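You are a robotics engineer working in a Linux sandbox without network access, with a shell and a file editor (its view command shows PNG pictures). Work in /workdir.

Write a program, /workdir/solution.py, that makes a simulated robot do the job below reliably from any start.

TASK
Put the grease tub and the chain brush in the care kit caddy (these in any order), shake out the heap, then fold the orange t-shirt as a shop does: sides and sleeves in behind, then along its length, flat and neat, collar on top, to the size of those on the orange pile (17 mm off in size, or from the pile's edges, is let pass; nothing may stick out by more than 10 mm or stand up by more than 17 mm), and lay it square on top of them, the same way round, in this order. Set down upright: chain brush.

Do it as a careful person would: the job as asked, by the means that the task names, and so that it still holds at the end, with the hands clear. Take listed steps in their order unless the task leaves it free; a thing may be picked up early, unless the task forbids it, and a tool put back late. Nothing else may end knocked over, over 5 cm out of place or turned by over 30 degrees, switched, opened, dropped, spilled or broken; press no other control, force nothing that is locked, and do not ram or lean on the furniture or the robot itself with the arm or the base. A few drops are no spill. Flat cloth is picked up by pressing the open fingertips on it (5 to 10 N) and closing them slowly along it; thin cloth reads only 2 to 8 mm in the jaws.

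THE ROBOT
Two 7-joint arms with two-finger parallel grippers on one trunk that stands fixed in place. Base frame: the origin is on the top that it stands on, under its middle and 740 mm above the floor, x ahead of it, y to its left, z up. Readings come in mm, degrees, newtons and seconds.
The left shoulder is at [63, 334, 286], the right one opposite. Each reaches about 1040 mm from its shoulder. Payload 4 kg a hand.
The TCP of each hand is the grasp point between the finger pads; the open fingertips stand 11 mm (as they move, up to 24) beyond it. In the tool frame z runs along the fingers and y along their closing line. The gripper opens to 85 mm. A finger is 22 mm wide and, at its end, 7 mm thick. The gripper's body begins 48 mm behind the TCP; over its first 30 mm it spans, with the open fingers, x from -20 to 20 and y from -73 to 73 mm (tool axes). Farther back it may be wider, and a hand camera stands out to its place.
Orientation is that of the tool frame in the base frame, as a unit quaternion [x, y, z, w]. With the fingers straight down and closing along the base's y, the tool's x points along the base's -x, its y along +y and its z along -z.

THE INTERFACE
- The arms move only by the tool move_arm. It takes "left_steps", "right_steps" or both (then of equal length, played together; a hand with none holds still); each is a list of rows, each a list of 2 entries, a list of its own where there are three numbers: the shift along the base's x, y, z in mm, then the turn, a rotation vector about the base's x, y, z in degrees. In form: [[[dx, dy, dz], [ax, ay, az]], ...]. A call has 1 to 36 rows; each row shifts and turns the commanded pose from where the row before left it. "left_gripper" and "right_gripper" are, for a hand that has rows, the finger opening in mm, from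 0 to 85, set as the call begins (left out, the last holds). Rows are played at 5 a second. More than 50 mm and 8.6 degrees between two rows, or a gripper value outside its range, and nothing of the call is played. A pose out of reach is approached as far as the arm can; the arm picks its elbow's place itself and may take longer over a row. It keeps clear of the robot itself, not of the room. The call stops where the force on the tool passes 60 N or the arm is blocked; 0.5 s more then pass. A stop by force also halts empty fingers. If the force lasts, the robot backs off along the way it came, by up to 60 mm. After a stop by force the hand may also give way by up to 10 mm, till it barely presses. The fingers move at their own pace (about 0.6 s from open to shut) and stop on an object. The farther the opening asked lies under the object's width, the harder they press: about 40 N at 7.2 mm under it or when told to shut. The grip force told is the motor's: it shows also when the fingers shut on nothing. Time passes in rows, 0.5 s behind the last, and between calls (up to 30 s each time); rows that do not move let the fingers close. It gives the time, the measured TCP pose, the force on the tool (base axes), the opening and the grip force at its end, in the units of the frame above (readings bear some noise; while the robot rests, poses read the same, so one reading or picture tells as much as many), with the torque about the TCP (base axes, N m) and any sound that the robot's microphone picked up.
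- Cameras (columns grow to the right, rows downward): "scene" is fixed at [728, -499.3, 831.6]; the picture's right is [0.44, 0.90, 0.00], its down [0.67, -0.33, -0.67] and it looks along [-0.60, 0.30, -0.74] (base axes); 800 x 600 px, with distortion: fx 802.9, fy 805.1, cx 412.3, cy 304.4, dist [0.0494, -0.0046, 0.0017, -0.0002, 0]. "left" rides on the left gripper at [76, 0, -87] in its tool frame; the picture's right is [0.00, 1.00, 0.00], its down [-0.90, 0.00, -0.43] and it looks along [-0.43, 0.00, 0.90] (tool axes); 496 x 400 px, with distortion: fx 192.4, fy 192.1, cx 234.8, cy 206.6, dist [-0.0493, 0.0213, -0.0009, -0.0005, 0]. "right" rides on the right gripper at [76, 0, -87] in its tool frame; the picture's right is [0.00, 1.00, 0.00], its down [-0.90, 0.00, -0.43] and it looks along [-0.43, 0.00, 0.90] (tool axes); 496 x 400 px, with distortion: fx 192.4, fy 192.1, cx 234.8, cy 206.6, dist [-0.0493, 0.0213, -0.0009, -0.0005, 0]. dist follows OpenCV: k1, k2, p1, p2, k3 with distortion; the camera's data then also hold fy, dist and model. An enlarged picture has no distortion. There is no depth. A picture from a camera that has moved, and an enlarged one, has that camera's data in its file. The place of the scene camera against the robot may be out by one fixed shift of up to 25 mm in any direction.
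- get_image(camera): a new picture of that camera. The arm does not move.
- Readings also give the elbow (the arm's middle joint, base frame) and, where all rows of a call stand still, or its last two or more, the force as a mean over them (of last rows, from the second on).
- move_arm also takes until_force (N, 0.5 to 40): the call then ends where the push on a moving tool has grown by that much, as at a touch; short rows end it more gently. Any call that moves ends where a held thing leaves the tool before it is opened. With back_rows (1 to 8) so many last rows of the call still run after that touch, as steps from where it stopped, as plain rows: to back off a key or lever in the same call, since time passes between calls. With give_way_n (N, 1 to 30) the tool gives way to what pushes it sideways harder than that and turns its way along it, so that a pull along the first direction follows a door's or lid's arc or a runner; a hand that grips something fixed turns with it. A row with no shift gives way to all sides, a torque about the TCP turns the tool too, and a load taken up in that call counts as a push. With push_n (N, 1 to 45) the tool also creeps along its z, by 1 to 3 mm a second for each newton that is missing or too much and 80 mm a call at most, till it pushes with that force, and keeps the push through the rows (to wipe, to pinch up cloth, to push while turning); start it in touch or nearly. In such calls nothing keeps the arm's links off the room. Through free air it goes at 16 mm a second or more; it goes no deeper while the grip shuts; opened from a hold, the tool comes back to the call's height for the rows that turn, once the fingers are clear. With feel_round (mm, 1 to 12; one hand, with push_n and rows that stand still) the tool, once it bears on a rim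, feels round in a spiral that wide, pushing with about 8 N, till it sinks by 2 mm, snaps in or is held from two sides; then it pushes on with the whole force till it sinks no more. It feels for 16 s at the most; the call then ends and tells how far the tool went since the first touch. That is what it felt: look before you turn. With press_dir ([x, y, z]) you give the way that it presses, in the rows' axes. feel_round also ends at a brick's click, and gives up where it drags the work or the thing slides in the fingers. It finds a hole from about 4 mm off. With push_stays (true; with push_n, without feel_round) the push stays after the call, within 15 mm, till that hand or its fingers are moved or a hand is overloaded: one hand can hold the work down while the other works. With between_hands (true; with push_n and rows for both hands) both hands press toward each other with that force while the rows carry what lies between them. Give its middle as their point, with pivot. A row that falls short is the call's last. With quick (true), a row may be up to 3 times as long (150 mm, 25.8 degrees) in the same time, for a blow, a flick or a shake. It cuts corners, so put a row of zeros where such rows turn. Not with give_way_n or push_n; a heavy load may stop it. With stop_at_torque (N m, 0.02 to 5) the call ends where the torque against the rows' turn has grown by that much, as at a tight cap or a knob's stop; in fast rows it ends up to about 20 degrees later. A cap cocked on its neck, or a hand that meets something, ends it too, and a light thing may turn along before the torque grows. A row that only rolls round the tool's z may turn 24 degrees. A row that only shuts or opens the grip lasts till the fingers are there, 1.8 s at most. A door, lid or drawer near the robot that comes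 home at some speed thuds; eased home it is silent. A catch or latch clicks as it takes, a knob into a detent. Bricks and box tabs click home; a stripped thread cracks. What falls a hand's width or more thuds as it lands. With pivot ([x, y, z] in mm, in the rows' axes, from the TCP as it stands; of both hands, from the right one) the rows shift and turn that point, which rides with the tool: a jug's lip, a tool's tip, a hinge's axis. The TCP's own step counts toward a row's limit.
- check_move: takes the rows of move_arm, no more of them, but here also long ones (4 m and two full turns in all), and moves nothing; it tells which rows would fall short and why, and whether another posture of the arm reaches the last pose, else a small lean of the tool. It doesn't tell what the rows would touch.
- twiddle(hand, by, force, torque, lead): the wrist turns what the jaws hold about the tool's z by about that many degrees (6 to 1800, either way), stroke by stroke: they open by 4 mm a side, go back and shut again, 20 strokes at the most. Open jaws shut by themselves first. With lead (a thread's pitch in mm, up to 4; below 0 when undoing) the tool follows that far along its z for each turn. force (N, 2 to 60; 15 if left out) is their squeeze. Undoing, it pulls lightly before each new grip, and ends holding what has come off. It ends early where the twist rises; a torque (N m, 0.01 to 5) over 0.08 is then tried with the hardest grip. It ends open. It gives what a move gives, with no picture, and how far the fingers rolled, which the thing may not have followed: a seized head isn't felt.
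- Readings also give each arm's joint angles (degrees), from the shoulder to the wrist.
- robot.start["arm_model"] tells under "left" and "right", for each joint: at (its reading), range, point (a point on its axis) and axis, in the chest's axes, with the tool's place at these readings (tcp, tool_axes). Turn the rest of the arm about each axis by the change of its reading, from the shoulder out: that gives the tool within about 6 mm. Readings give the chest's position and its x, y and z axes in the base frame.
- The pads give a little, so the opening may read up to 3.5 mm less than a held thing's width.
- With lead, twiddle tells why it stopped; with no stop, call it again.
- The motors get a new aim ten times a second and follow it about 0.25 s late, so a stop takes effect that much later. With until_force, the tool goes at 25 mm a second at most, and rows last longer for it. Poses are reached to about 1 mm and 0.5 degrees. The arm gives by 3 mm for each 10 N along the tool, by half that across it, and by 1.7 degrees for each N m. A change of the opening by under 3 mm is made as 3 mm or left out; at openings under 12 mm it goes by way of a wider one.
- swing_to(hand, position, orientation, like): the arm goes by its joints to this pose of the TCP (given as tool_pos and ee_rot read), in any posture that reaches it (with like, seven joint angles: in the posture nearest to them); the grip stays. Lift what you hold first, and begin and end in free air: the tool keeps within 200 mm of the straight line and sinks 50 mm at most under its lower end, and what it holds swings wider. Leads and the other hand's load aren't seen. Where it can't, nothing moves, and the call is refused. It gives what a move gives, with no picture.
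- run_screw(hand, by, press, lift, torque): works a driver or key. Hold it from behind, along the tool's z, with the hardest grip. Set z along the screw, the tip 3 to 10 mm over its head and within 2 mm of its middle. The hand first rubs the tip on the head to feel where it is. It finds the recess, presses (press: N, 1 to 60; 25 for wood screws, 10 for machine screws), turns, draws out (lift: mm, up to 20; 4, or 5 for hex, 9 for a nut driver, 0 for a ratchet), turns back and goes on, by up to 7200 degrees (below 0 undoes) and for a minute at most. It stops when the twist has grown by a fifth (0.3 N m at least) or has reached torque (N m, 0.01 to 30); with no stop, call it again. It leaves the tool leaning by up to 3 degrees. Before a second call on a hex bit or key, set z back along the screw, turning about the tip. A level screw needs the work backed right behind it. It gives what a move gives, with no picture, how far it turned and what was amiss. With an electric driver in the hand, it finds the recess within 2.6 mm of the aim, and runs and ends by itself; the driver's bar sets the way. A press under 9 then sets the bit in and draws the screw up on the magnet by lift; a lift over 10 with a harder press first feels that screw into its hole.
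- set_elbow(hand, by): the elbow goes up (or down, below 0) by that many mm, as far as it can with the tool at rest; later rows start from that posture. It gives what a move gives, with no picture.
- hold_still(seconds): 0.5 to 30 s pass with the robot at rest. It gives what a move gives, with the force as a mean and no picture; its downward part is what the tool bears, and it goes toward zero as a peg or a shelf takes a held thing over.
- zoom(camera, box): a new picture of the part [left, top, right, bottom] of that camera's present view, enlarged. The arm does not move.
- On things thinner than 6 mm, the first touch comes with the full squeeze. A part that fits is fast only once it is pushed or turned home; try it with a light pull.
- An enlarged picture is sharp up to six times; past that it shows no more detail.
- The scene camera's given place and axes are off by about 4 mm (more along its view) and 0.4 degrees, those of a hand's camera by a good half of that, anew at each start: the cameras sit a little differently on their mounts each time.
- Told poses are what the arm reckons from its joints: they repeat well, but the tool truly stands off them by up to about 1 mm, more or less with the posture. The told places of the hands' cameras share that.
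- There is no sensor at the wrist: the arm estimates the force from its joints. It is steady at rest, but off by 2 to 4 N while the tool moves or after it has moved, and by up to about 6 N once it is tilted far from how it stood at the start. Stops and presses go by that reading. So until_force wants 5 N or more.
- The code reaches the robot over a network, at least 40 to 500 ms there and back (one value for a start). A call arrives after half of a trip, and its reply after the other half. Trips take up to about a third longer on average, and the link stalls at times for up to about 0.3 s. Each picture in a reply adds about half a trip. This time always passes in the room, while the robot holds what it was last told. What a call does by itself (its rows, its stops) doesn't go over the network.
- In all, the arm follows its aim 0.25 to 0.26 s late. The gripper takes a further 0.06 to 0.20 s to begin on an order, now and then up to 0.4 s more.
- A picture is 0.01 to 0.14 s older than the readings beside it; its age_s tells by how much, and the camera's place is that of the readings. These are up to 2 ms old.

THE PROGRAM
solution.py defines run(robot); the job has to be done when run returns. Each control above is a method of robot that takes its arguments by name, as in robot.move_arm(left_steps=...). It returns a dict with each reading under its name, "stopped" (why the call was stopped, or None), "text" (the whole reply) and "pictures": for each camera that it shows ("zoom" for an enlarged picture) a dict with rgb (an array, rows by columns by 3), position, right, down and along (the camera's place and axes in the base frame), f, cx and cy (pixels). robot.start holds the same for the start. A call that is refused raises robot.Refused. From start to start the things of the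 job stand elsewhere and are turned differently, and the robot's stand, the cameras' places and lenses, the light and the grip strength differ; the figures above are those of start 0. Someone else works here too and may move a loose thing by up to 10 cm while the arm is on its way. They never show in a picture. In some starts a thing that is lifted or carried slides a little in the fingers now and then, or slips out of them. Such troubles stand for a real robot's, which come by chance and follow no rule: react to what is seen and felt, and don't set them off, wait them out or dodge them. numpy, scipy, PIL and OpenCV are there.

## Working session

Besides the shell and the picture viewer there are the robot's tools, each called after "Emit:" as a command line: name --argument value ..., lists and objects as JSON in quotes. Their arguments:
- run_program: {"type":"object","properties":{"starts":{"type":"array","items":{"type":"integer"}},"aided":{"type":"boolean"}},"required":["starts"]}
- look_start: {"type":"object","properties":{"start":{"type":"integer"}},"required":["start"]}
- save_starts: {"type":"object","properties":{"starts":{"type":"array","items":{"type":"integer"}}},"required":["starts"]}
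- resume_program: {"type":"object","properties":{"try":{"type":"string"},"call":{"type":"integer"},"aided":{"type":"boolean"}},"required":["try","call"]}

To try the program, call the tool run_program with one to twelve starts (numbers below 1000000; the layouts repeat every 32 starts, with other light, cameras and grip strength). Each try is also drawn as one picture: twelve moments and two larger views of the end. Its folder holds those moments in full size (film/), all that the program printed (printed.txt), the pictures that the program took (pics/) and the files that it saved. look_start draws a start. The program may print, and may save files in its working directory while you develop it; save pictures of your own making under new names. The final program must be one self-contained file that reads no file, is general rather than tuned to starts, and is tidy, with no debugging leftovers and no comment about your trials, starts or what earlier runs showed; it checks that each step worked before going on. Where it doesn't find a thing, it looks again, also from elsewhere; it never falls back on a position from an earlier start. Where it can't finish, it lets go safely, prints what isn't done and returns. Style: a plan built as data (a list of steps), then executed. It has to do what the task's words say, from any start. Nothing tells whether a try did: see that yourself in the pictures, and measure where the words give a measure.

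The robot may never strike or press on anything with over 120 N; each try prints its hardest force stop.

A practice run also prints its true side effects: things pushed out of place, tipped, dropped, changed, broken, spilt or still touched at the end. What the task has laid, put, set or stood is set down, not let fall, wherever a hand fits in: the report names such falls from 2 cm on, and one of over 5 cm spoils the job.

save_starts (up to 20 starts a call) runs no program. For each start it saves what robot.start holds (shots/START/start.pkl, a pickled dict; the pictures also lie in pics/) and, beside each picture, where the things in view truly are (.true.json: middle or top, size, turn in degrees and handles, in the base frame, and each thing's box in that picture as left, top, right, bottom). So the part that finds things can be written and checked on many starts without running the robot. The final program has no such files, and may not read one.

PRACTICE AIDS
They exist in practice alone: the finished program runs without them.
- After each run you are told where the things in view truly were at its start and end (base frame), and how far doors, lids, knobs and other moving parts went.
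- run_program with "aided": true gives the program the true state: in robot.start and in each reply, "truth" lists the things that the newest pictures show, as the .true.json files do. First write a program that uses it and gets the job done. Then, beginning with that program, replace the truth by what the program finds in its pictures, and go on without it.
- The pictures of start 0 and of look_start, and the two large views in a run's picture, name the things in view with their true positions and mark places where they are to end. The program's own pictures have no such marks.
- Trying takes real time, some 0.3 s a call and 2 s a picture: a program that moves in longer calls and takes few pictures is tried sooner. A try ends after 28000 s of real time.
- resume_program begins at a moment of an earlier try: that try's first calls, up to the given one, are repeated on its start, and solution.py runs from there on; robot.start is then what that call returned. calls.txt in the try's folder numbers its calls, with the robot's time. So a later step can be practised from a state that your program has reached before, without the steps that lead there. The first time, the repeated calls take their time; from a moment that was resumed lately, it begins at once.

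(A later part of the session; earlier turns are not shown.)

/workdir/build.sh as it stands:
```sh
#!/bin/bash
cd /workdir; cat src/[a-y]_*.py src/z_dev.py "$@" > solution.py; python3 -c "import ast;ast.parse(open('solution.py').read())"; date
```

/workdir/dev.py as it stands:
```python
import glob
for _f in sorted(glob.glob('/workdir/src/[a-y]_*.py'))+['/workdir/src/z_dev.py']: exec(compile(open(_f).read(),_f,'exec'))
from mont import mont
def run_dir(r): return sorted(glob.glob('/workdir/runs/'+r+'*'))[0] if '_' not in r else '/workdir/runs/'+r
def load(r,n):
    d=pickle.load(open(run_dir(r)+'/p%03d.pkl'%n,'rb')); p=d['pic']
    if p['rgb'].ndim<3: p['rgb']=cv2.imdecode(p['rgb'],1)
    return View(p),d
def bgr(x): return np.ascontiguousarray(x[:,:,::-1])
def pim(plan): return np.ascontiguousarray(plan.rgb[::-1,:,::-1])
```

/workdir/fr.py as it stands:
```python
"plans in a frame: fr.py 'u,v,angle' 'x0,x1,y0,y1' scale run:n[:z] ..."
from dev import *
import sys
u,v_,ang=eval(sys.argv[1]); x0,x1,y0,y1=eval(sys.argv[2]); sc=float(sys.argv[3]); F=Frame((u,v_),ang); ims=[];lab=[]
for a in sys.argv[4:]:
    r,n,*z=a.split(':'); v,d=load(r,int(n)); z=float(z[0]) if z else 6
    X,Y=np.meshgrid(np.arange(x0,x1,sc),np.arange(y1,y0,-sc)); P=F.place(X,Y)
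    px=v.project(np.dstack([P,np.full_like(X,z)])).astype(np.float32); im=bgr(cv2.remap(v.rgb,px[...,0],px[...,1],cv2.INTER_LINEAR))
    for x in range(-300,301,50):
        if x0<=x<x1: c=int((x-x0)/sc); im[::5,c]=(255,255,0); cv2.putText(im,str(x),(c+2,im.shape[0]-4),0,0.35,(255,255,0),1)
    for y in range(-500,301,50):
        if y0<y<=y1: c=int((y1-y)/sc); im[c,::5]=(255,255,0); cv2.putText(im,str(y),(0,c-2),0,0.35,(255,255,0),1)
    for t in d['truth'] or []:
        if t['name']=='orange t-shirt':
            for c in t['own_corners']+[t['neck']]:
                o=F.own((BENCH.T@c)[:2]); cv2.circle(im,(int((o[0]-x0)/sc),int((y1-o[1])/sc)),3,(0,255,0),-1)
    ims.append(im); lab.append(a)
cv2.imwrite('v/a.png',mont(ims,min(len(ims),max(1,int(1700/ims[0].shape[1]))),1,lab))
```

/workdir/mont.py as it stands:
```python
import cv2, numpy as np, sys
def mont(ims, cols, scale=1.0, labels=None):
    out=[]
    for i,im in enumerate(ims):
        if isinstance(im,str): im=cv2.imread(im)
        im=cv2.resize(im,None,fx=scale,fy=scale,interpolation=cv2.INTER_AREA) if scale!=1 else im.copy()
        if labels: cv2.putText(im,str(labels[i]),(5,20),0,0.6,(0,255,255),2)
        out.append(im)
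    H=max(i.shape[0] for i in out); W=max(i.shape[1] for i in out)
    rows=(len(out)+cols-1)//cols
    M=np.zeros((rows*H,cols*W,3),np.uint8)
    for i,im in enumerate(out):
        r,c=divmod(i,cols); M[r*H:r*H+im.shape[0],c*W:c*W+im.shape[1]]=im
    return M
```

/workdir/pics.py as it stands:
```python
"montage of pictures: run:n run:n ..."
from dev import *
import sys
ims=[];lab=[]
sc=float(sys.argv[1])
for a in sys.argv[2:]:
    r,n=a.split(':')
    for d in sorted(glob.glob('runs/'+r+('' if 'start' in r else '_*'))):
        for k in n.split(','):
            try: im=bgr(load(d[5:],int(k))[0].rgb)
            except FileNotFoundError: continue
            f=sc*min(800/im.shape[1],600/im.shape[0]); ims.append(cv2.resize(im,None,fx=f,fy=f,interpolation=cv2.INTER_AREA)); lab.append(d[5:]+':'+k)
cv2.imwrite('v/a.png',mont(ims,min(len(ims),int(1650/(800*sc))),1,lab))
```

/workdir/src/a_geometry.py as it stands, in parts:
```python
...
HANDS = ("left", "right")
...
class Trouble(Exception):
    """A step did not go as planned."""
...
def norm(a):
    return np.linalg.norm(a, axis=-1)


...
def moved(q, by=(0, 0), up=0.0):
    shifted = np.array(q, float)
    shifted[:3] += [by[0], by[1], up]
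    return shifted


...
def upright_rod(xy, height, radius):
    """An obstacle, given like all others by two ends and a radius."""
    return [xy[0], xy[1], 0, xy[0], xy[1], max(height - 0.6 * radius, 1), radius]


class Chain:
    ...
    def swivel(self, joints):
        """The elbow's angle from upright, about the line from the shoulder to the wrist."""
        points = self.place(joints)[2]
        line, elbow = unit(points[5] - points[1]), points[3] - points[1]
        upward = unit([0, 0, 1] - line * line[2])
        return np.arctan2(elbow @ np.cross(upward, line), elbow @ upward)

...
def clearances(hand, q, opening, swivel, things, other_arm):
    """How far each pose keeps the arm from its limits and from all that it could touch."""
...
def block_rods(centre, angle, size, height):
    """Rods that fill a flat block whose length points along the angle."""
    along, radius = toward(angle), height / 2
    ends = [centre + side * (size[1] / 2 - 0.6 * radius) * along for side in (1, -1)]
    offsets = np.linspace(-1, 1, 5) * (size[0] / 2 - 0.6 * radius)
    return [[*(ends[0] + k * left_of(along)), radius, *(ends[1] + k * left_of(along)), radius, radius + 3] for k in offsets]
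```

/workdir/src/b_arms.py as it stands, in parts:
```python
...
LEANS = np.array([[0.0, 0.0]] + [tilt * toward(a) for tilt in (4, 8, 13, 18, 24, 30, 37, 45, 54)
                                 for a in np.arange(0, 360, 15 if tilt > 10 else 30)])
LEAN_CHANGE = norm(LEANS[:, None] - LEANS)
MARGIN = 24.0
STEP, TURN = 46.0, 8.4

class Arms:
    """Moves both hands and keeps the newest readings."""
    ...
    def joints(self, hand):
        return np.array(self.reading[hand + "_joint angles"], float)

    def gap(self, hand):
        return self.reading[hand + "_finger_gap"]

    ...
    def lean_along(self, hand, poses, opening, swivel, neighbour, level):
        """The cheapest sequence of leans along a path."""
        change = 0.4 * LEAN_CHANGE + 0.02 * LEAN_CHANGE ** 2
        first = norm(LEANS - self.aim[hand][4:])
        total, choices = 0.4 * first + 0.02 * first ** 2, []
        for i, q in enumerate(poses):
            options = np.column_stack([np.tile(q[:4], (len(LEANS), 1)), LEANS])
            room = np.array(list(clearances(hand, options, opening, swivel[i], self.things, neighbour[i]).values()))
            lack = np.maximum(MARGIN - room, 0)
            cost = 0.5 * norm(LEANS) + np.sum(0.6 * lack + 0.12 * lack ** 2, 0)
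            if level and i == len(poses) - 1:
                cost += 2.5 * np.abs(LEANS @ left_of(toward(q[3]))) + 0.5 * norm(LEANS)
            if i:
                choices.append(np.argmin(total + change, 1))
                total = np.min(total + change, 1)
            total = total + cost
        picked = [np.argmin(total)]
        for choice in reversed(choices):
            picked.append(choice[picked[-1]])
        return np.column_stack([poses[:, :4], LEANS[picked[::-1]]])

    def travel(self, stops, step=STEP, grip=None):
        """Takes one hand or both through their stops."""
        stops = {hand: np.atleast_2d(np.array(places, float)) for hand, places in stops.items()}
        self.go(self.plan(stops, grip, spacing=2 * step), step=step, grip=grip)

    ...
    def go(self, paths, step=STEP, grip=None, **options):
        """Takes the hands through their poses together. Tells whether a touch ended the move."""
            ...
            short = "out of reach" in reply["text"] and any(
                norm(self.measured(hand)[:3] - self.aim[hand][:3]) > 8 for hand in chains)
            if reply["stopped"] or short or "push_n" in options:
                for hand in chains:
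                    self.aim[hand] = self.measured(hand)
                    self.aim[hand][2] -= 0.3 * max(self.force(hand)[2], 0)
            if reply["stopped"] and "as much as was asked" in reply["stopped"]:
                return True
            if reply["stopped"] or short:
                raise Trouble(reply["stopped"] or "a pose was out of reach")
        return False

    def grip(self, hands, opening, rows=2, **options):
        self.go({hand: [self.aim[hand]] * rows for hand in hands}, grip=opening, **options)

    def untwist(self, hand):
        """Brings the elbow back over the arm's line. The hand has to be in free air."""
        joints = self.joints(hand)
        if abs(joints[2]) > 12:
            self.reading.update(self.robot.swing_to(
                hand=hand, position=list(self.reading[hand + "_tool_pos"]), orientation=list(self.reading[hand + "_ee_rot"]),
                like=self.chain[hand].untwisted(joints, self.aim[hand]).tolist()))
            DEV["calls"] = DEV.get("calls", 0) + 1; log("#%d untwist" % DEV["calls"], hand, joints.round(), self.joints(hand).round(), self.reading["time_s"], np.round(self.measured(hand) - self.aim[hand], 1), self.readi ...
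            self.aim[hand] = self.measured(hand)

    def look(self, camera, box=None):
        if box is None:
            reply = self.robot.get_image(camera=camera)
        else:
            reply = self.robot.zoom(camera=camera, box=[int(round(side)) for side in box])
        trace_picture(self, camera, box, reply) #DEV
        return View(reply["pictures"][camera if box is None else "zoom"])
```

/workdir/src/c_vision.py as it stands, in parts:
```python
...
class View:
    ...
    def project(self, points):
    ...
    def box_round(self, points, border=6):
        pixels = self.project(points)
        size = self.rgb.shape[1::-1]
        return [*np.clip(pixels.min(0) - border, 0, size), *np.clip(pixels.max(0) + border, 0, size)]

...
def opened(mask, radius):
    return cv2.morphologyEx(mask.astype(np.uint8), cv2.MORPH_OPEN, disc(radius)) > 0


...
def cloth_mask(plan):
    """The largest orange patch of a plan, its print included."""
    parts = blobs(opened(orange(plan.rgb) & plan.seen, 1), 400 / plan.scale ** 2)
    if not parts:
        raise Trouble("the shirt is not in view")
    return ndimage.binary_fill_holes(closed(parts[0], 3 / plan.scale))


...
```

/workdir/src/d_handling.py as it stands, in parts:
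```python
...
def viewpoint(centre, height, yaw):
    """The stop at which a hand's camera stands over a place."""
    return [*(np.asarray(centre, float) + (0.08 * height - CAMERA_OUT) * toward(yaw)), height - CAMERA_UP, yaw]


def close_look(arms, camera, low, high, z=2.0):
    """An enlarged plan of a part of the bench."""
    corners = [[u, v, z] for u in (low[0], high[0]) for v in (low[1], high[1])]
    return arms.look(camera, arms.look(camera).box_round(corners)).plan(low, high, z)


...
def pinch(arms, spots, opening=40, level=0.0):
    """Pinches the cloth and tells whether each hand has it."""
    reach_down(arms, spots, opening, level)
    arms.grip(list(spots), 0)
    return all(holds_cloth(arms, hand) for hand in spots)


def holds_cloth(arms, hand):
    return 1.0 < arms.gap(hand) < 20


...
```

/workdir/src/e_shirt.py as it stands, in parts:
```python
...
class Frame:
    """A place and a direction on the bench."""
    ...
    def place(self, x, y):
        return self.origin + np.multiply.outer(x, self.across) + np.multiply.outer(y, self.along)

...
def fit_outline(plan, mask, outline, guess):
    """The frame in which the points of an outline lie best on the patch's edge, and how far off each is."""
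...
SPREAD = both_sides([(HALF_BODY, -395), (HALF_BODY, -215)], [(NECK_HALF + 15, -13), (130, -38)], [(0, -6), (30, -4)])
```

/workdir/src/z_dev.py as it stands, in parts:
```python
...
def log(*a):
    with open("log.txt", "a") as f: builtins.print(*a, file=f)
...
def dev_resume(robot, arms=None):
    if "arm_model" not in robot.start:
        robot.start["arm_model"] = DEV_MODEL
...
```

View /workdir/v/a.png

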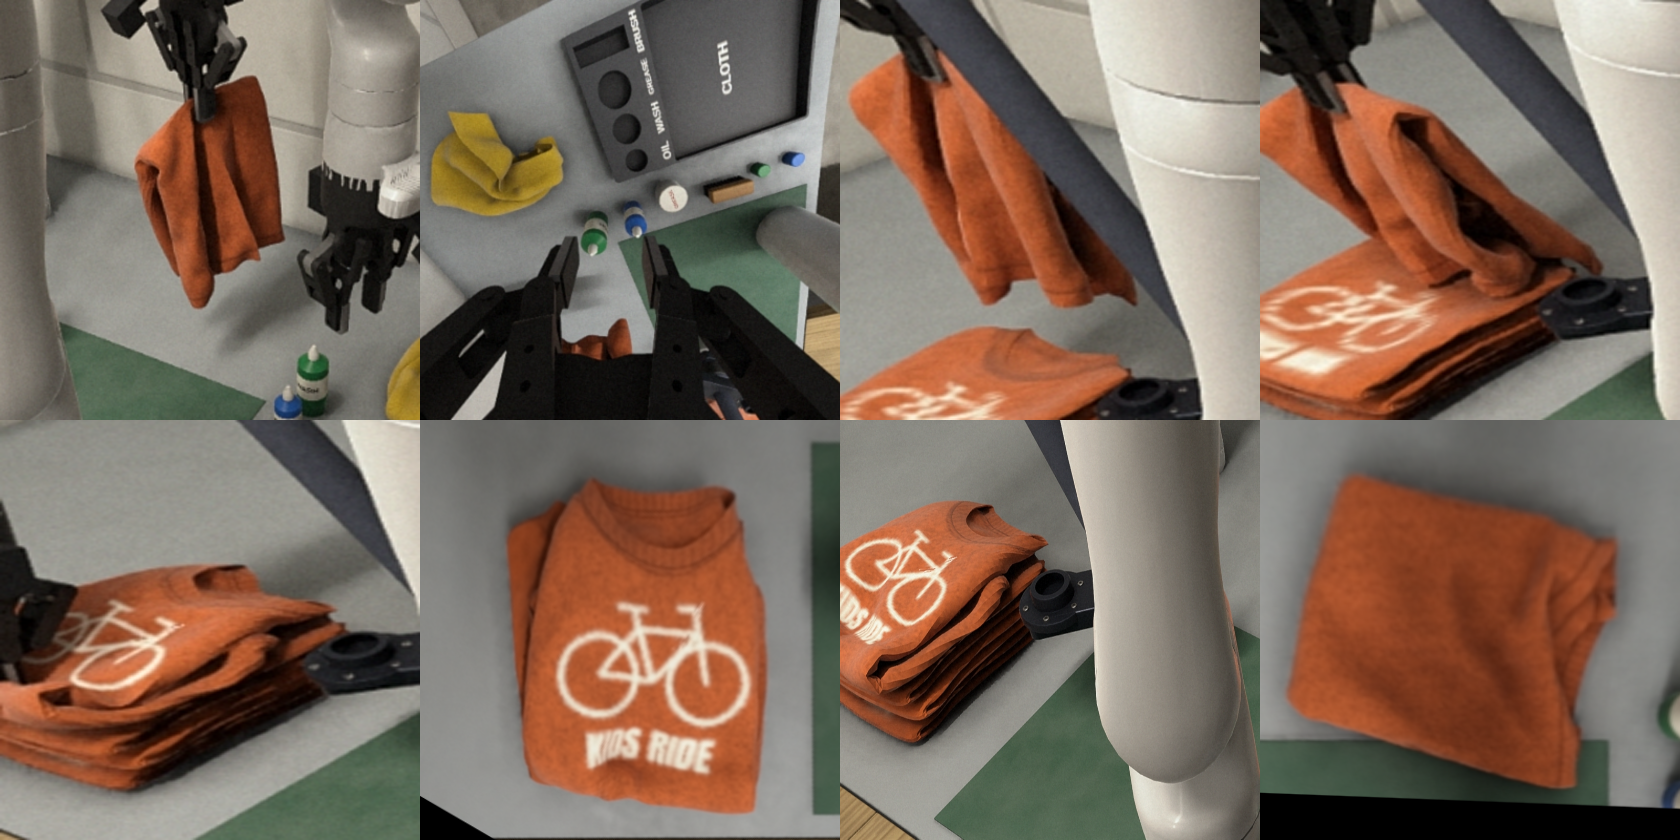

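```bash
cd /workdir && python3 - <<'EOF'
import re
s=open('src/b_arms.py').read()
s=s.replace('''            if reply["stopped"] or short:
                raise Trouble(reply["stopped"] or "a pose was out of reach")
''','''            if reply["stopped"] and "left the tool" in reply["stopped"] and all(self.gap(hand) > 20 for hand in chains):
                rest = {hand: chain[np.argmin(norm(chain[:, :3] - self.aim[hand][:3])) + 1:] for hand, chain in chains.items()}
                return self.go({hand: [*part, chains[hand][-1]] for hand, part in rest.items()}, **options)
            if reply["stopped"] or short:
                raise Trouble(reply["stopped"] or "a pose was out of reach")
''')
s=s.replace("if abs(joints[2]) > 12:","if abs(joints[2]) > limit:").replace("def untwist(self, hand):","def untwist(self, hand, limit=12):")
open('src/b_arms.py','w').write(s)
EOF
cat > exc.py <<'EOF'


def survey(arms, frame, y=-220, height=520, shift=(0, -40)):
    centre = frame.place(0, y) + shift
    arms.travel({"left": [moved(arms.aim["left"][:4], up=100), viewpoint(centre, height, -90)],
                 "right": [moved(arms.aim["right"][:4], up=130), [450, -40, 260, 20]]})
    arms.untwist("left", 30)
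    arms.untwist("right", 30)
    plan = close_look(arms, "left", (-170, -130), (500, 450), 6)
    return plan, cloth_mask(plan)


def begin(robot, bottle=403, pile=((-271, 22), 90)):
    dev_resume(robot)
    arms = Arms(robot)
    arms.things = np.array([upright_rod((bottle, 113), 98, 19), upright_rod((bottle, 50), 88, 16)] + block_rods(np.array(pile[0]), pile[1], (189, 229), 64))
    return arms


ARCH = np.array([[0.12, 0.45], [0.3, 0.85], [0.5, 1.0], [0.7, 0.8], [0.88, 0.3], [1.0, 0.0]])


def turn_over(arms, targets, levels, heights):
    stops = {}
    for hand, (u, v, yaw) in targets.items():
        a, b = arms.aim[hand][:4], np.array([u, v, levels[hand], yaw])
        stops[hand] = [moved(a + (b - a) * share, up=heights[hand] * rise) for share, rise in ARCH]
    arms.travel(stops, step=30)
EOF
cat > ex6.py <<'EOF'


def fold_side(arms, frame, plan, mask, side, line=97):
    own = frame.own(plan.grid[opened(mask, 3)]) * [side, 1]
    hem = np.percentile(own[(own[:, 0] > 120) & (own[:, 0] < 145), 1], 0.3)
    edge = own[abs(own[:, 1] - hem - 22) < 10, 0].max()
    upper = own[(own[:, 1] > -175)]
    score = upper @ [1, 0.15]
    tip = upper[score > score.max() - 3].mean(0)
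    grips = {"left": (edge - 5, hem + 18), "right": (tip[0] - 7, tip[1] - 4)}
    log("grips", side, np.round(list(grips.values())).tolist())
    spots = {hand: (*frame.place(side * x, y), frame.angle) for hand, (x, y) in grips.items()}
    arms.travel({hand: [u, v, 130, yaw] for hand, (u, v, yaw) in spots.items()})
    pinch(arms, spots, 32)
    grips["right"] = (238, -112)
    turn_over(arms, {hand: (*frame.place(side * (2 * line - x), y), frame.angle) for hand, (x, y) in grips.items()},
              {"left": 9, "right": 12}, {"left": 40, "right": 85})
    arms.look("scene", arms.look("scene").box_round([[*frame.place(a, b), z] for a in (-150, 150) for b in (-450, 10) for z in (0, 50)]))
    arms.grip(HANDS, 30)


def run(robot):
    arms = begin(robot)
    frame = Frame((378, 134), -17)
    arms.travel({"left": viewpoint(frame.place(0, -220) + (0, -50), 520, -90)})
    plan = close_look(arms, "left", (-170, -130), (500, 450), 6)
    mask = cloth_mask(plan)
    frame, _ = fit_outline(plan, mask, SPREAD, frame)
    log("frame", frame.origin.round(), frame.angle)
    for side in (-1, 1):
        fold_side(arms, frame, plan, mask, side)
        plan, mask = survey(arms, frame, shift=(0, 0))
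    arms.look("scene", arms.look("scene").box_round([[*frame.place(a, b), z] for a in (-150, 150) for b in (-450, 10) for z in (0, 50)]))
EOF
./build.sh exc.py ex6.py; grep -n "" runs/022_start11/calls.txt | sed -n 40,46p | cut -c1-100
```

```text
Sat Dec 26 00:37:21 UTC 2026
40:40 107.0 s swing_to
41:41 107.3 s get_image
42:42 107.7 s zoom
43:43 111.9 s move_arm
44:44 114.7 s move_arm
45:45 116.9 s move_arm
46:46 118.0 s move_arm
```

Emit:
resume_program --try "022_start11" --call 42 --aided true

```text
start 11: the program ran to its end; ended at 153 s after 25 calls; force stops 0; side effects: none; picture: runs/024_start11/film.png
truly, at the start (base frame, mm): grease tub middle [276.0, -302.0, 19.0], turned -38.0 degrees; care kit caddy top [304.0, -471.0, 4.0], turned -45.0 degrees; chain brush middle [229.0, -352.0, 18.0], turned -41.0 degrees; orange t-shirt middle [322.0, 13.0, 22.0], its own corners (two of the hem, then the upper outer ends) [[267.0, 25.0, 3.0], [329.0, 16.0, 2.0], [311.0, -56.0, 1.0], [356.0, 132.0, 2.0]], the middle of its top edge [380.0, 14.0, 2.0], 22% lying open; wash bottle middle [364.0, -206.0, 49.0], turned -45.0 degrees; oil bottle middle [320.0, -250.0, 44.0], turned -45.0 degrees; care kit caddy middle [335.0, -440.0, 11.0], turned -45.0 degrees; yellow polishing cloth middle [517.0, -225.0, 16.0], its own corners [[541.0, -240.0, 1.0], [476.0, -301.0, 1.0], [583.0, -285.0, 48.0], [618.0, -147.0, 1.0]], 27% lying open; bottle cap middle [178.0, -392.0, 10.0], turned -45.0 degrees; bottle cap middle [144.0, -426.0, 10.0], turned -45.0 degrees
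truly, at the end (base frame, mm): grease tub middle [276.0, -302.0, 19.0], turned -38.0 degrees; care kit caddy top [304.0, -471.0, 4.0], turned -45.0 degrees; chain brush middle [229.0, -352.0, 18.0], turned -41.0 degrees; orange t-shirt middle [261.0, 8.0, 9.0], its own corners (two of the hem, then the upper outer ends) [[151.0, 195.0, 15.0], [259.0, 236.0, 15.0], [269.0, -105.0, 20.0], [334.0, -67.0, 17.0]], the middle of its top edge [338.0, -177.0, 2.0], 55% lying open; oil bottle middle [320.0, -250.0, 44.0], turned -45.0 degrees; wash bottle middle [364.0, -206.0, 49.0], turned -45.0 degrees; care kit caddy middle [335.0, -440.0, 11.0], turned -45.0 degrees; bottle cap middle [178.0, -392.0, 10.0], turned -45.0 degrees; bottle cap middle [144.0, -426.0, 10.0], turned -45.0 degrees; yellow polishing cloth middle [517.0, -225.0, 16.0], its own corners [[541.0, -240.0, 1.0], [476.0, -301.0, 1.0], [583.0, -285.0, 48.0], [618.0, -147.0, 1.0]], 27% lying open
```

```bash
cd /workdir; grep "pic.*zoom\|grips\|frame\|>" runs/024*/log.txt;  python3 fr.py "378,134,-17" "-260,260,-460,30" 0.95 024:2 024:6 024:10; cp v/a.png v/b.png; python3 pics.py 0.8 024:4,8,12
```

```text
#3 pic 2 left zoom [[-70, 98, 16], [18, 393, 4], [349, 363, 20], [206, -58, 6], [374, 131, 2]] open 0.95 top 26.0
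frame [379. 135.] -16.646979999547565
grips -1 [[157.0, -413.0], [229.0, -121.0]]
#9 pic 4 scene zoom [[-40, 221, 16], [10, 386, 4], [344, 365, 20], [289, 197, 14], [372, 130, 2]] open 0.73 top 34.0
#13 pic 6 left zoom [[-37, 223, 16], [10, 386, 4], [344, 365, 20], [287, 198, 16], [372, 130, 2]] open 0.75 top 34.0
grips 1 [[141.0, -410.0], [214.0, -111.0]]
#19 pic 8 scene zoom [[-31, 245, 15], [17, 349, 14], [264, 124, 20], [281, 183, 18], [364, 114, 2]] open 0.54 top 34.0
#23 pic 10 left zoom [[-31, 245, 15], [16, 350, 15], [264, 116, 20], [284, 189, 17], [364, 114, 2]] open 0.55 top 34.0
#25 pic 12 scene zoom [[-31, 245, 15], [16, 350, 15], [264, 116, 20], [284, 189, 17], [364, 114, 2]] open 0.55 top 34.0
```

View /workdir/v/b.png

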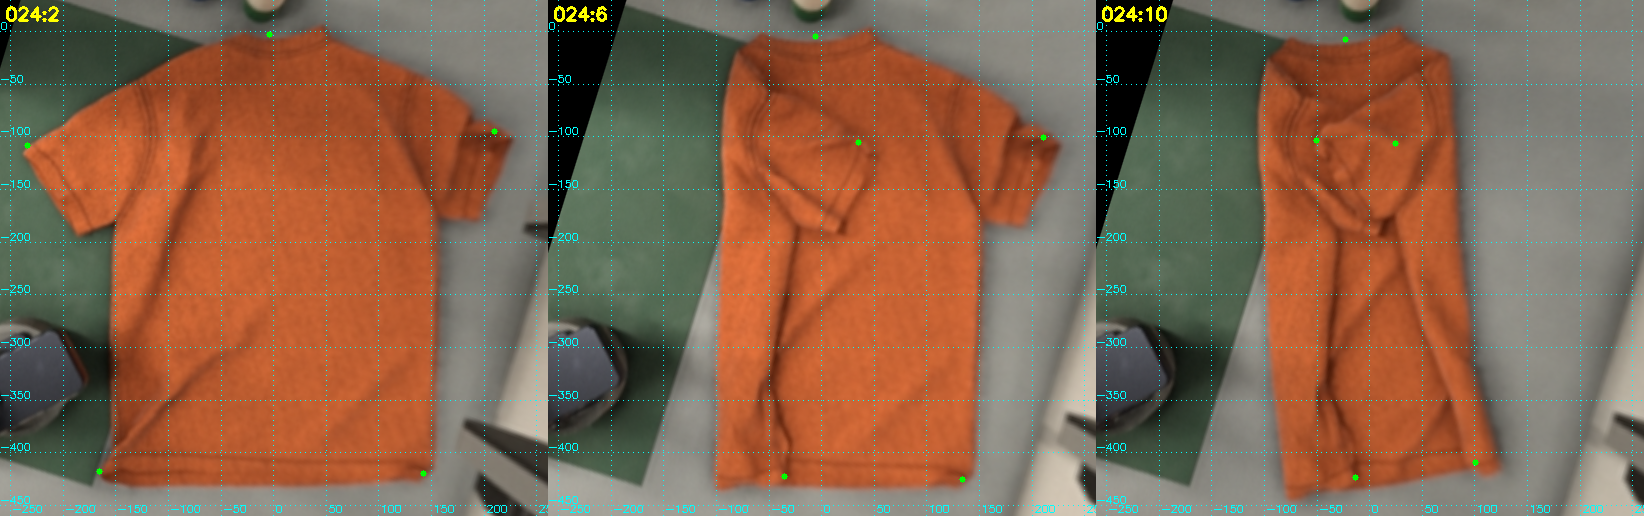

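View /workdir/v/a.png

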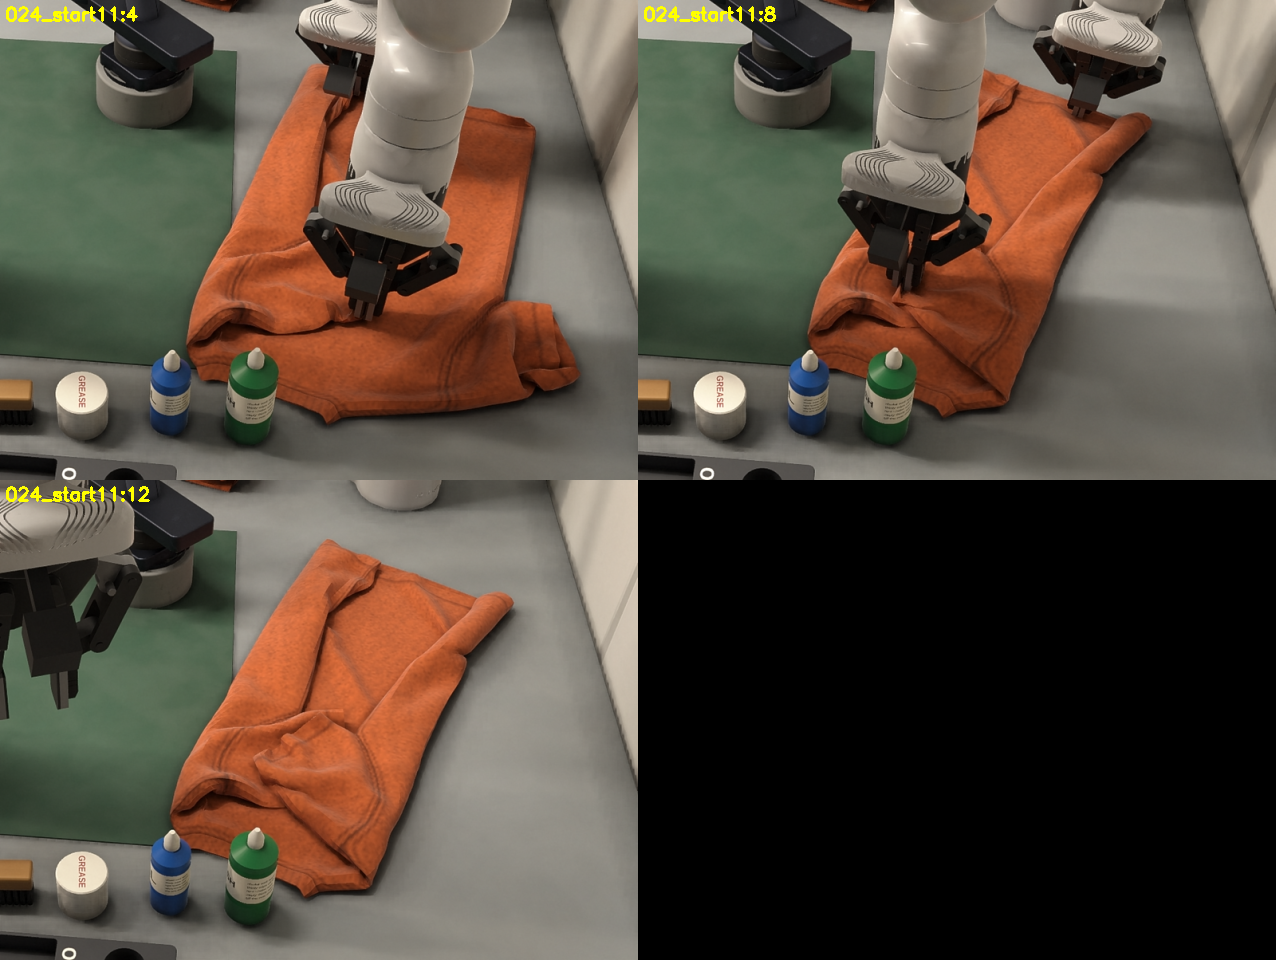

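```bash
cd /workdir && cat runs/024*/log.txt | cut -c1-150 | grep -v pic; python3 - <<'EOF'
from dev import *
F=Frame((379,135),-16.6)
ims=[]
for r,n in (('024',2),('024',6)):
    v,d=load(r,n)
    for x0 in (100,-180):
        X,Y=np.meshgrid(np.arange(x0,x0+80,0.25),np.arange(-370,-450,-0.25)); P=F.place(X,Y)
        px=v.project(np.dstack([P,np.full_like(X,4)])).astype(np.float32); im=bgr(cv2.remap(v.rgb,px[...,0],px[...,1],cv2.INTER_CUBIC))
        im[::40,::4]=255; im[::4,::40]=255
        ims.append(im)
cv2.imwrite('v/a.png',mont(ims,4,1,['100..180','-180..-100']*2))
EOF
```

```text
#1 l  2 r303 t109.0 [167, 183, 409, -90, 0, 0] e0.6 F [-1, 1, 0] gap 39.5  sw0 q7 76 
frame [379. 135.] -16.646979999547565
grips -1 [[157.0, -413.0], [229.0, -121.0]]
#4 l 10 r  2 t113.7 [-61, 104, 131, -17, 0, 0] e0.9 F [1, 0, 0] gap 39.5  sw1 q7 -37 
#4 r 10 r  2 t113.7 [198, -50, 131, -17, 0, -8] e1.1 F [0, 0, 1] gap 40.0  sw-2 q7 -128 
#5 l  6 r  4 t116.4 [-62, 104, 4, -17, -21, -12] e1.8 F [2, 3, 7] gap 33.5  sw18 q7 0 
#5 r  6 r  4 t116.4 [198, -50, 7, -17, 23, -6] e3.1 F [1, 3, 13] gap 32.5  sw1 q7 -172 
#6 l  2 r 21 t122.3 [-62, 102, 6, -17, -21, -12] e3.6 F [0, -1, 13] gap 2.3  sw18 q7 0 
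#6 r  2 r 21 t122.3 [198, -49, 8, -17, 23, -6] e4.0 F [1, 4, 16] gap 2.1  sw1 q7 -172 
#7 l 16 r 16 t126.6 [-28, 217, 9, -16, -18, 5] e0.9 F [0, -1, 2] gap 2.9  sw4 q7 -8 
#7 r 16 r 16 t126.6 [284, 209, 12, -17, 0, 0] e0.3 F [0, -1, 2] gap 2.1  sw-3 q7 -111 
#10 l  2 r  8 t128.8 [-28, 217, 9, -16, -18, 5] e0.9 F [0, -1, 1] gap 29.6  sw4 q7 -8 
#10 r  2 r  8 t128.8 [284, 209, 12, -17, 0, 0] e0.4 F [0, -1, 2] gap 29.6  sw-3 q7 -111 
#11 l 16 r  7 t133.7 [167, 233, 409, -90, 0, 0] e1.0 F [0, -1, 0] gap 29.6  sw0 q7 82 
#11 r 16 r  7 t133.7 [449, -40, 259, 20, 0, 0] e0.9 F [0, 0, 1] gap 29.9  sw-2 q7 -23 
grips 1 [[141.0, -410.0], [214.0, -111.0]]
#14 l 11 r  5 t138.5 [26, 388, 130, -16, 0, 13] e0.5 F [0, -1, 1] gap 29.6  sw0 q7 9 
#14 r 11 r  5 t138.5 [334, 372, 130, -16, 0, 4] e1.1 F [0, -1, 1] gap 29.9  sw0 q7 -99 
#15 l  5 r  5 t140.3 [25, 386, 6, -17, -13, 12] e4.2 F [0, -1, 13] gap 33.5  sw-2 q7 0 
#15 r  5 r  5 t140.3 [334, 373, 3, -16, -2, 3] e2.6 F [0, -1, 7] gap 32.8  sw-1 q7 -97 
#16 l  2 r  7 t141.8 [26, 387, 5, -16, -13, 13] e2.2 F [0, 0, 8] gap 0.0  sw-3 q7 -1 
#16 r  2 r  7 t141.8 [332, 373, 3, -16, -2, 3] e3.0 F [-1, -1, 6] gap 3.1  sw-1 q7 -96 
#17 l 14 r 21 t145.6 [1, 303, 9, -17, -13, 0] e0.6 F [1, 1, 0] gap 0.0  sw5 q7 7 
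#17 r 14 r 21 t145.6 [259, 125, 13, -17, 0, 0] e0.5 F [0, 2, 3] gap 3.1  sw0 q7 -107 
#20 l  2 r  8 t147.7 [1, 303, 9, -17, -13, 0] e0.5 F [1, 1, 0] gap 29.9  sw5 q7 7 
#20 r  2 r  8 t147.7 [259, 125, 13, -17, 0, 0] e0.7 F [-1, 1, 2] gap 29.9  sw0 q7 -107 
#21 l 16 r  9 t151.8 [167, 232, 410, -90, 0, 0] e1.0 F [0, -1, 1] gap 29.9  sw5 q7 79 
#21 r 16 r  9 t151.8 [449, -41, 260, 20, 0, 0] e1.0 F [-1, 1, 1] gap 29.9  sw-6 q7 -27 
```

View /workdir/v/a.png

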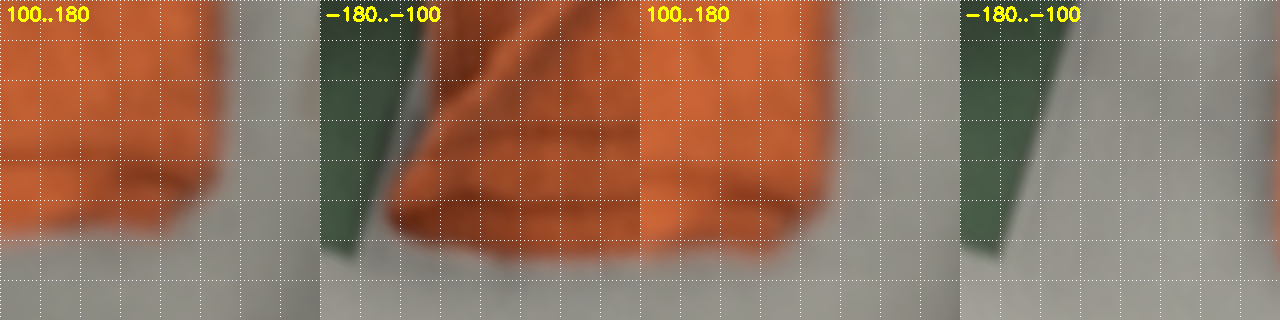

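```bash
cd /workdir && python3 - <<'EOF'
s=open('src/b_arms.py').read()
s=s.replace("MARGIN = 24.0\n",'MARGINS = {"joints": 24, "wall": 11, "bench": 14, "post": 15, "itself": 24, "things": 20, "other arm": 24}\n')
s=s.replace('''            room = np.array(list(clearances(hand, options, opening, swivel[i], self.things, neighbour[i]).values()))
            lack = np.maximum(MARGIN - room, 0)
            cost = 0.5 * norm(LEANS) + np.sum(0.6 * lack + 0.12 * lack ** 2, 0)
''','''            room = clearances(hand, options, opening, swivel[i], self.things, neighbour[i])
            lack = np.array([np.maximum(1 - room[name] / margin, 0) for name, margin in MARGINS.items()])
            cost = 0.5 * norm(LEANS) + np.sum(15 * lack + 70 * lack ** 2, 0)
''')
open('src/b_arms.py','w').write(s)
s=open('src/d_handling.py').read()
s=s.replace('''def holds_cloth(''','''def take_edges(arms, spots, inward, opening=32, level=0.0):
    """Pinches the cloth's edge; a hand that has missed it tries again, farther in."""
    for depth in (0, 6, 13):
        missing = {hand: (*(spot[:2] + depth * inward[hand]), spot[2]) for hand, spot in spots.items()}
        if depth:
            missing = {hand: spot for hand, spot in missing.items() if not holds_cloth(arms, hand)}
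        if pinch(arms, missing, opening, level):
            return
    raise Trouble("the cloth's edge could not be pinched")


def holds_cloth(''')
open('src/d_handling.py','w').write(s)
EOF
cat > ex6.py <<'EOF'


def scene_look(arms, frame, y=(-450, 10)):
    arms.look("scene", arms.look("scene").box_round([[*frame.place(a, b), z] for a in (-130, 130) for b in y for z in (0, 50)]))


def fold_side(arms, frame, plan, mask, side, line=97):
    own = frame.own(plan.grid[opened(mask, 3)]) * [side, 1]
    hem = np.percentile(own[(own[:, 0] > 120) & (own[:, 0] < 145), 1], 0.3)
    edge = own[abs(own[:, 1] - hem - 22) < 10, 0].max()
    upper = own[(own[:, 1] > -175)]
    score = upper @ [1, 0.15]
    tip = upper[score > score.max() - 3].mean(0)
    grips = {"left": (edge - 6, hem + 18), "right": (tip[0] - 7, tip[1] - 4)}
    log("grips", side, np.round(list(grips.values())).tolist())
    spots = {hand: (*frame.place(side * x, y), frame.angle) for hand, (x, y) in grips.items()}
    arms.travel({hand: [u, v, 130, yaw] for hand, (u, v, yaw) in spots.items()})
    take_edges(arms, spots, {hand: -side * frame.across for hand in HANDS})
    grips["right"] = (232, -112)
    grips["left"] = (158, grips["left"][1])
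    turn_over(arms, {hand: (*frame.place(side * (2 * line - x), y), frame.angle) for hand, (x, y) in grips.items()},
              {"left": 9, "right": 12}, {"left": 45, "right": 95})
    arms.grip(HANDS, 30)


def fold_length(arms, frame, plan, mask):
    own = frame.own(plan.grid[opened(mask, 3)])
    low = own[own[:, 1] < -380]
    sides = np.percentile(low[:, 0], [99.5, 0.5])
    grips = {}
    for hand, x in zip(HANDS, sides + [-24, 24]):
        grips[hand] = (x, own[abs(own[:, 0] - x) < 10, 1].min() + 4)
    log("grips", np.round(list(grips.values())).tolist(), sides)
    yaws = {"left": frame.angle + 90, "right": frame.angle + 270}
    spots = {hand: (*frame.place(x, y), yaws[hand]) for hand, (x, y) in grips.items()}
    arms.travel({"left": [[60, 330, 250, -20], [*spots["left"][:2], 100, yaws["left"]]],
                 "right": [[250, 80, 250, 130], [*spots["right"][:2], 100, yaws["right"]]]})
    take_edges(arms, spots, {hand: frame.along for hand in HANDS}, 36)
    centre = sides.mean()
    turn_over(arms, {hand: (*frame.place(x - centre, -2 * 238 - y), yaws[hand]) for hand, (x, y) in grips.items()},
              {"left": 18, "right": 18}, {"left": 140, "right": 140})
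    arms.grip(HANDS, 30)
    arms.travel({"left": [moved(arms.aim["left"][:4], up=90), [*frame.place(100, -200), 250, 0]],
                 "right": [moved(arms.aim["right"][:4], up=130), [380, 0, 260, 120]]})


def run(robot):
    arms = begin(robot)
    frame = Frame((377, 132), -16.6)
    plan = close_look(arms, "left", (-170, -130), (500, 450), 6)
    mask = cloth_mask(plan)
    fold_side(arms, frame, plan, mask, 1)
    plan, mask = survey(arms, frame, shift=(0, 0))
    scene_look(arms, frame)
    fold_length(arms, frame, plan, mask)
    plan, mask = survey(arms, frame, -120, 400, shift=(0, 0))
    scene_look(arms, frame, (-260, 10))
EOF
./build.sh exc.py ex6.py; grep -n "" runs/024_start11/calls.txt | sed -n 53,57p | cut -c1-100
```

```text
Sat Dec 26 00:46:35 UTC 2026
53:53 133.7 s move_arm
54:54 133.9 s get_image
55:55 134.3 s zoom
56:56 138.5 s move_arm
57:57 140.3 s move_arm
```

Emit:
resume_program --try "024_start11" --call 55 --aided true

```text
start 11: the program ran to its end; ended at 184 s after 23 calls; force stops 0; side effects: none; picture: runs/025_start11/film.png
truly, at the start (base frame, mm): grease tub middle [276.0, -302.0, 19.0], turned -38.0 degrees; care kit caddy top [304.0, -471.0, 4.0], turned -45.0 degrees; chain brush middle [229.0, -352.0, 18.0], turned -41.0 degrees; orange t-shirt middle [322.0, 13.0, 22.0], its own corners (two of the hem, then the upper outer ends) [[267.0, 25.0, 3.0], [329.0, 16.0, 2.0], [311.0, -56.0, 1.0], [356.0, 132.0, 2.0]], the middle of its top edge [380.0, 14.0, 2.0], 22% lying open; wash bottle middle [364.0, -206.0, 49.0], turned -45.0 degrees; oil bottle middle [320.0, -250.0, 44.0], turned -45.0 degrees; care kit caddy middle [335.0, -440.0, 11.0], turned -45.0 degrees; yellow polishing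 cloth middle [517.0, -225.0, 16.0], its own corners [[541.0, -240.0, 1.0], [476.0, -301.0, 1.0], [583.0, -285.0, 48.0], [618.0, -147.0, 1.0]], 27% lying open; bottle cap middle [178.0, -392.0, 10.0], turned -45.0 degrees; bottle cap middle [144.0, -426.0, 10.0], turned -45.0 degrees
truly, at the end (base frame, mm): grease tub middle [276.0, -302.0, 19.0], turned -38.0 degrees; care kit caddy top [304.0, -471.0, 4.0], turned -45.0 degrees; chain brush middle [229.0, -352.0, 18.0], turned -41.0 degrees; orange t-shirt middle [298.0, -57.0, 14.0], its own corners (two of the hem, then the upper outer ends) [[316.0, -143.0, 4.0], [378.0, -122.0, 16.0], [284.0, -111.0, 10.0], [345.0, -54.0, 10.0]], the middle of its top edge [346.0, -165.0, 2.0], 27% lying open; oil bottle middle [320.0, -250.0, 44.0], turned -45.0 degrees; wash bottle middle [364.0, -206.0, 49.0], turned -45.0 degrees; care kit caddy middle [335.0, -440.0, 11.0], turned -45.0 degrees; bottle cap middle [178.0, -392.0, 10.0], turned -45.0 degrees; bottle cap middle [144.0, -426.0, 10.0], turned -45.0 degrees; yellow polishing cloth middle [517.0, -225.0, 16.0], its own corners [[541.0, -240.0, 1.0], [476.0, -301.0, 1.0], [583.0, -285.0, 48.0], [618.0, -147.0, 1.0]], 27% lying open
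```

```bash
cd /workdir; cut -c1-150 runs/025*/log.txt | grep -v "pic.*t  \|pic.*scene";  python3 fr.py "378,134,-17" "-160,160,-460,30" 0.95 025:4 025:8:15; cp v/a.png v/b.png; python3 pics.py 0.8 025:6,10; python3 -c "
import cv2,numpy as np
a=cv2.imread('v/b.png');b=cv2.imread('v/a.png');h=a.shape[0];b=cv2.resize(b,(int(b.shape[1]*h/b.shape[0]*.8),int(h*.8)));cv2.imwrite('v/a.png',np.hstack([a,np.vstack([b,np.zeros((h-b.shape[0],b.shape[1],3),np.uint8)])]))"
```

```text
#2 pic 2 left zoom [[-37, 223, 16], [10, 386, 4], [344, 365, 20], [287, 198, 16], [372, 130, 2]] open 0.75 top 34.0
grips 1 [[144.0, -410.0], [218.0, -110.0]]
#3 l 11 r  3 t138.9 [26, 387, 132, -17, 0, 8] e1.6 F [0, 0, 0] gap 29.6  sw0 q7 25 
#3 r 11 r  3 t138.9 [335, 371, 131, -16, 0, 0] e2.4 F [-1, 0, 2] gap 29.9  sw0 q7 -100 
#4 l  5 r  4 t140.7 [26, 386, 4, -17, -11, 6] e2.3 F [1, -2, 11] gap 33.3  sw-4 q7 23 TIGHT {'wall': (8, 2)}
#4 r  5 r  4 t140.7 [334, 374, 2, -16, 0, 0] e2.3 F [0, 0, 6] gap 32.8  sw0 q7 -99 
#5 l  2 r  7 t142.2 [26, 386, 4, -17, -11, 6] e2.5 F [0, -3, 7] gap 2.3  sw-4 q7 23 
#5 r  2 r  7 t142.2 [333, 374, 2, -16, 0, 0] e2.9 F [0, -2, 8] gap 3.1  sw0 q7 -99 
#6 l 16 r 24 t147.0 [-6, 283, 9, -17, -13, 3] e1.1 F [0, 1, 3] gap 2.3  sw0 q7 11 
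#6 r 16 r 24 t147.0 [258, 129, 11, -16, 0, 0] e1.9 F [1, 0, 2] gap 3.1  sw0 q7 -109 
#7 l  2 r  8 t148.5 [-6, 283, 9, -17, -13, 3] e1.1 F [0, 1, 1] gap 30.4  sw0 q7 11 
#7 r  2 r  8 t148.5 [258, 129, 11, -16, 0, 0] e1.8 F [1, 0, 1] gap 29.9  sw0 q7 -109 
#8 l 16 r  6 t152.6 [165, 228, 409, -90, 0, 0] e2.1 F [0, 1, -1] gap 30.4  sw1 q7 82 
#8 r 16 r  6 t152.6 [449, -39, 259, 20, 0, 1] e1.8 F [0, 0, 1] gap 29.9  sw-6 q7 -27 
#10 pic 4 left zoom [[-38, 238, 15], [-21, 285, 12], [267, 123, 19], [281, 202, 15], [366, 129, 2]] open 0.54 top 33.0
grips [[68.0, -436.0], [-60.0, -440.0]] [ 92.33075865 -84.04559793]
#13 l 32 r  4 t161.3 [-20, 323, 99, 74, -17, -5] e1.5 F [2, 0, 2] gap 30.4  sw-2 q7 -53 TIGHT {'other arm': (5, 31)}
#13 r 32 r  4 t161.3 [-61, 200, 99, 253, 2, 3] e0.9 F [0, -1, 1] gap 29.9  sw-13 q7 105 TIGHT {'other arm': (5, 31)}
#14 l  5 r  4 t163.1 [-20, 322, 4, 73, -17, -5] e2.9 F [2, -1, 8] gap 38.5  sw-2 q7 -49 
#14 r  5 r  4 t163.1 [-62, 201, 2, 253, 2, 3] e2.2 F [0, 0, 7] gap 36.4  sw-12 q7 101 
#15 l  2 r  8 t164.6 [-23, 322, 6, 73, -17, -4] e4.9 F [-1, 1, 14] gap 2.1  sw-2 q7 -49 
#15 r  2 r  8 t164.6 [-62, 201, 4, 253, 2, 3] e3.8 F [1, 0, 7] gap 2.3  sw-12 q7 101 
#16 l 24 r 25 t170.3 [358, 205, 19, 73, -23, -6] e0.9 F [0, 0, 1] gap 2.1  sw-3 q7 -72 
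#16 r 24 r 25 t170.3 [324, 81, 18, 253, 8, 0] e0.2 F [-1, 0, 3] gap 2.3  sw-1 q7 131 
#17 l  2 r  7 t171.9 [358, 205, 19, 73, -23, -6] e0.9 F [0, 0, 1] gap 29.9  sw-3 q7 -72 
#17 r  2 r  7 t171.9 [324, 81, 18, 253, 8, 0] e0.4 F [0, 0, 3] gap 30.4  sw-1 q7 131 
#18 l 24 r 10 t177.5 [215, 285, 251, 0, 0, 0] e1.1 F [1, 0, -1] gap 30.4  sw2 q7 0 
#18 r 24 r 10 t177.5 [379, 1, 260, 120, 0, 0] e1.2 F [0, 1, 0] gap 30.4  sw2 q7 61 
#19 l 20 r  3 t182.4 [262, 211, 289, -90, 0, 0] e0.9 F [-1, 0, 1] gap 29.9  sw12 q7 73 
#19 r 20 r  3 t182.4 [451, -41, 260, 20, 0, 0] e1.2 F [-2, 1, 2] gap 30.4  sw1 q7 -18 
#21 pic 8 left zoom [[325, 122, 4], [354, 181, 16], [279, 122, 10], [282, 206, 10], [361, 128, 2]] open 0.27 top 41.0
```

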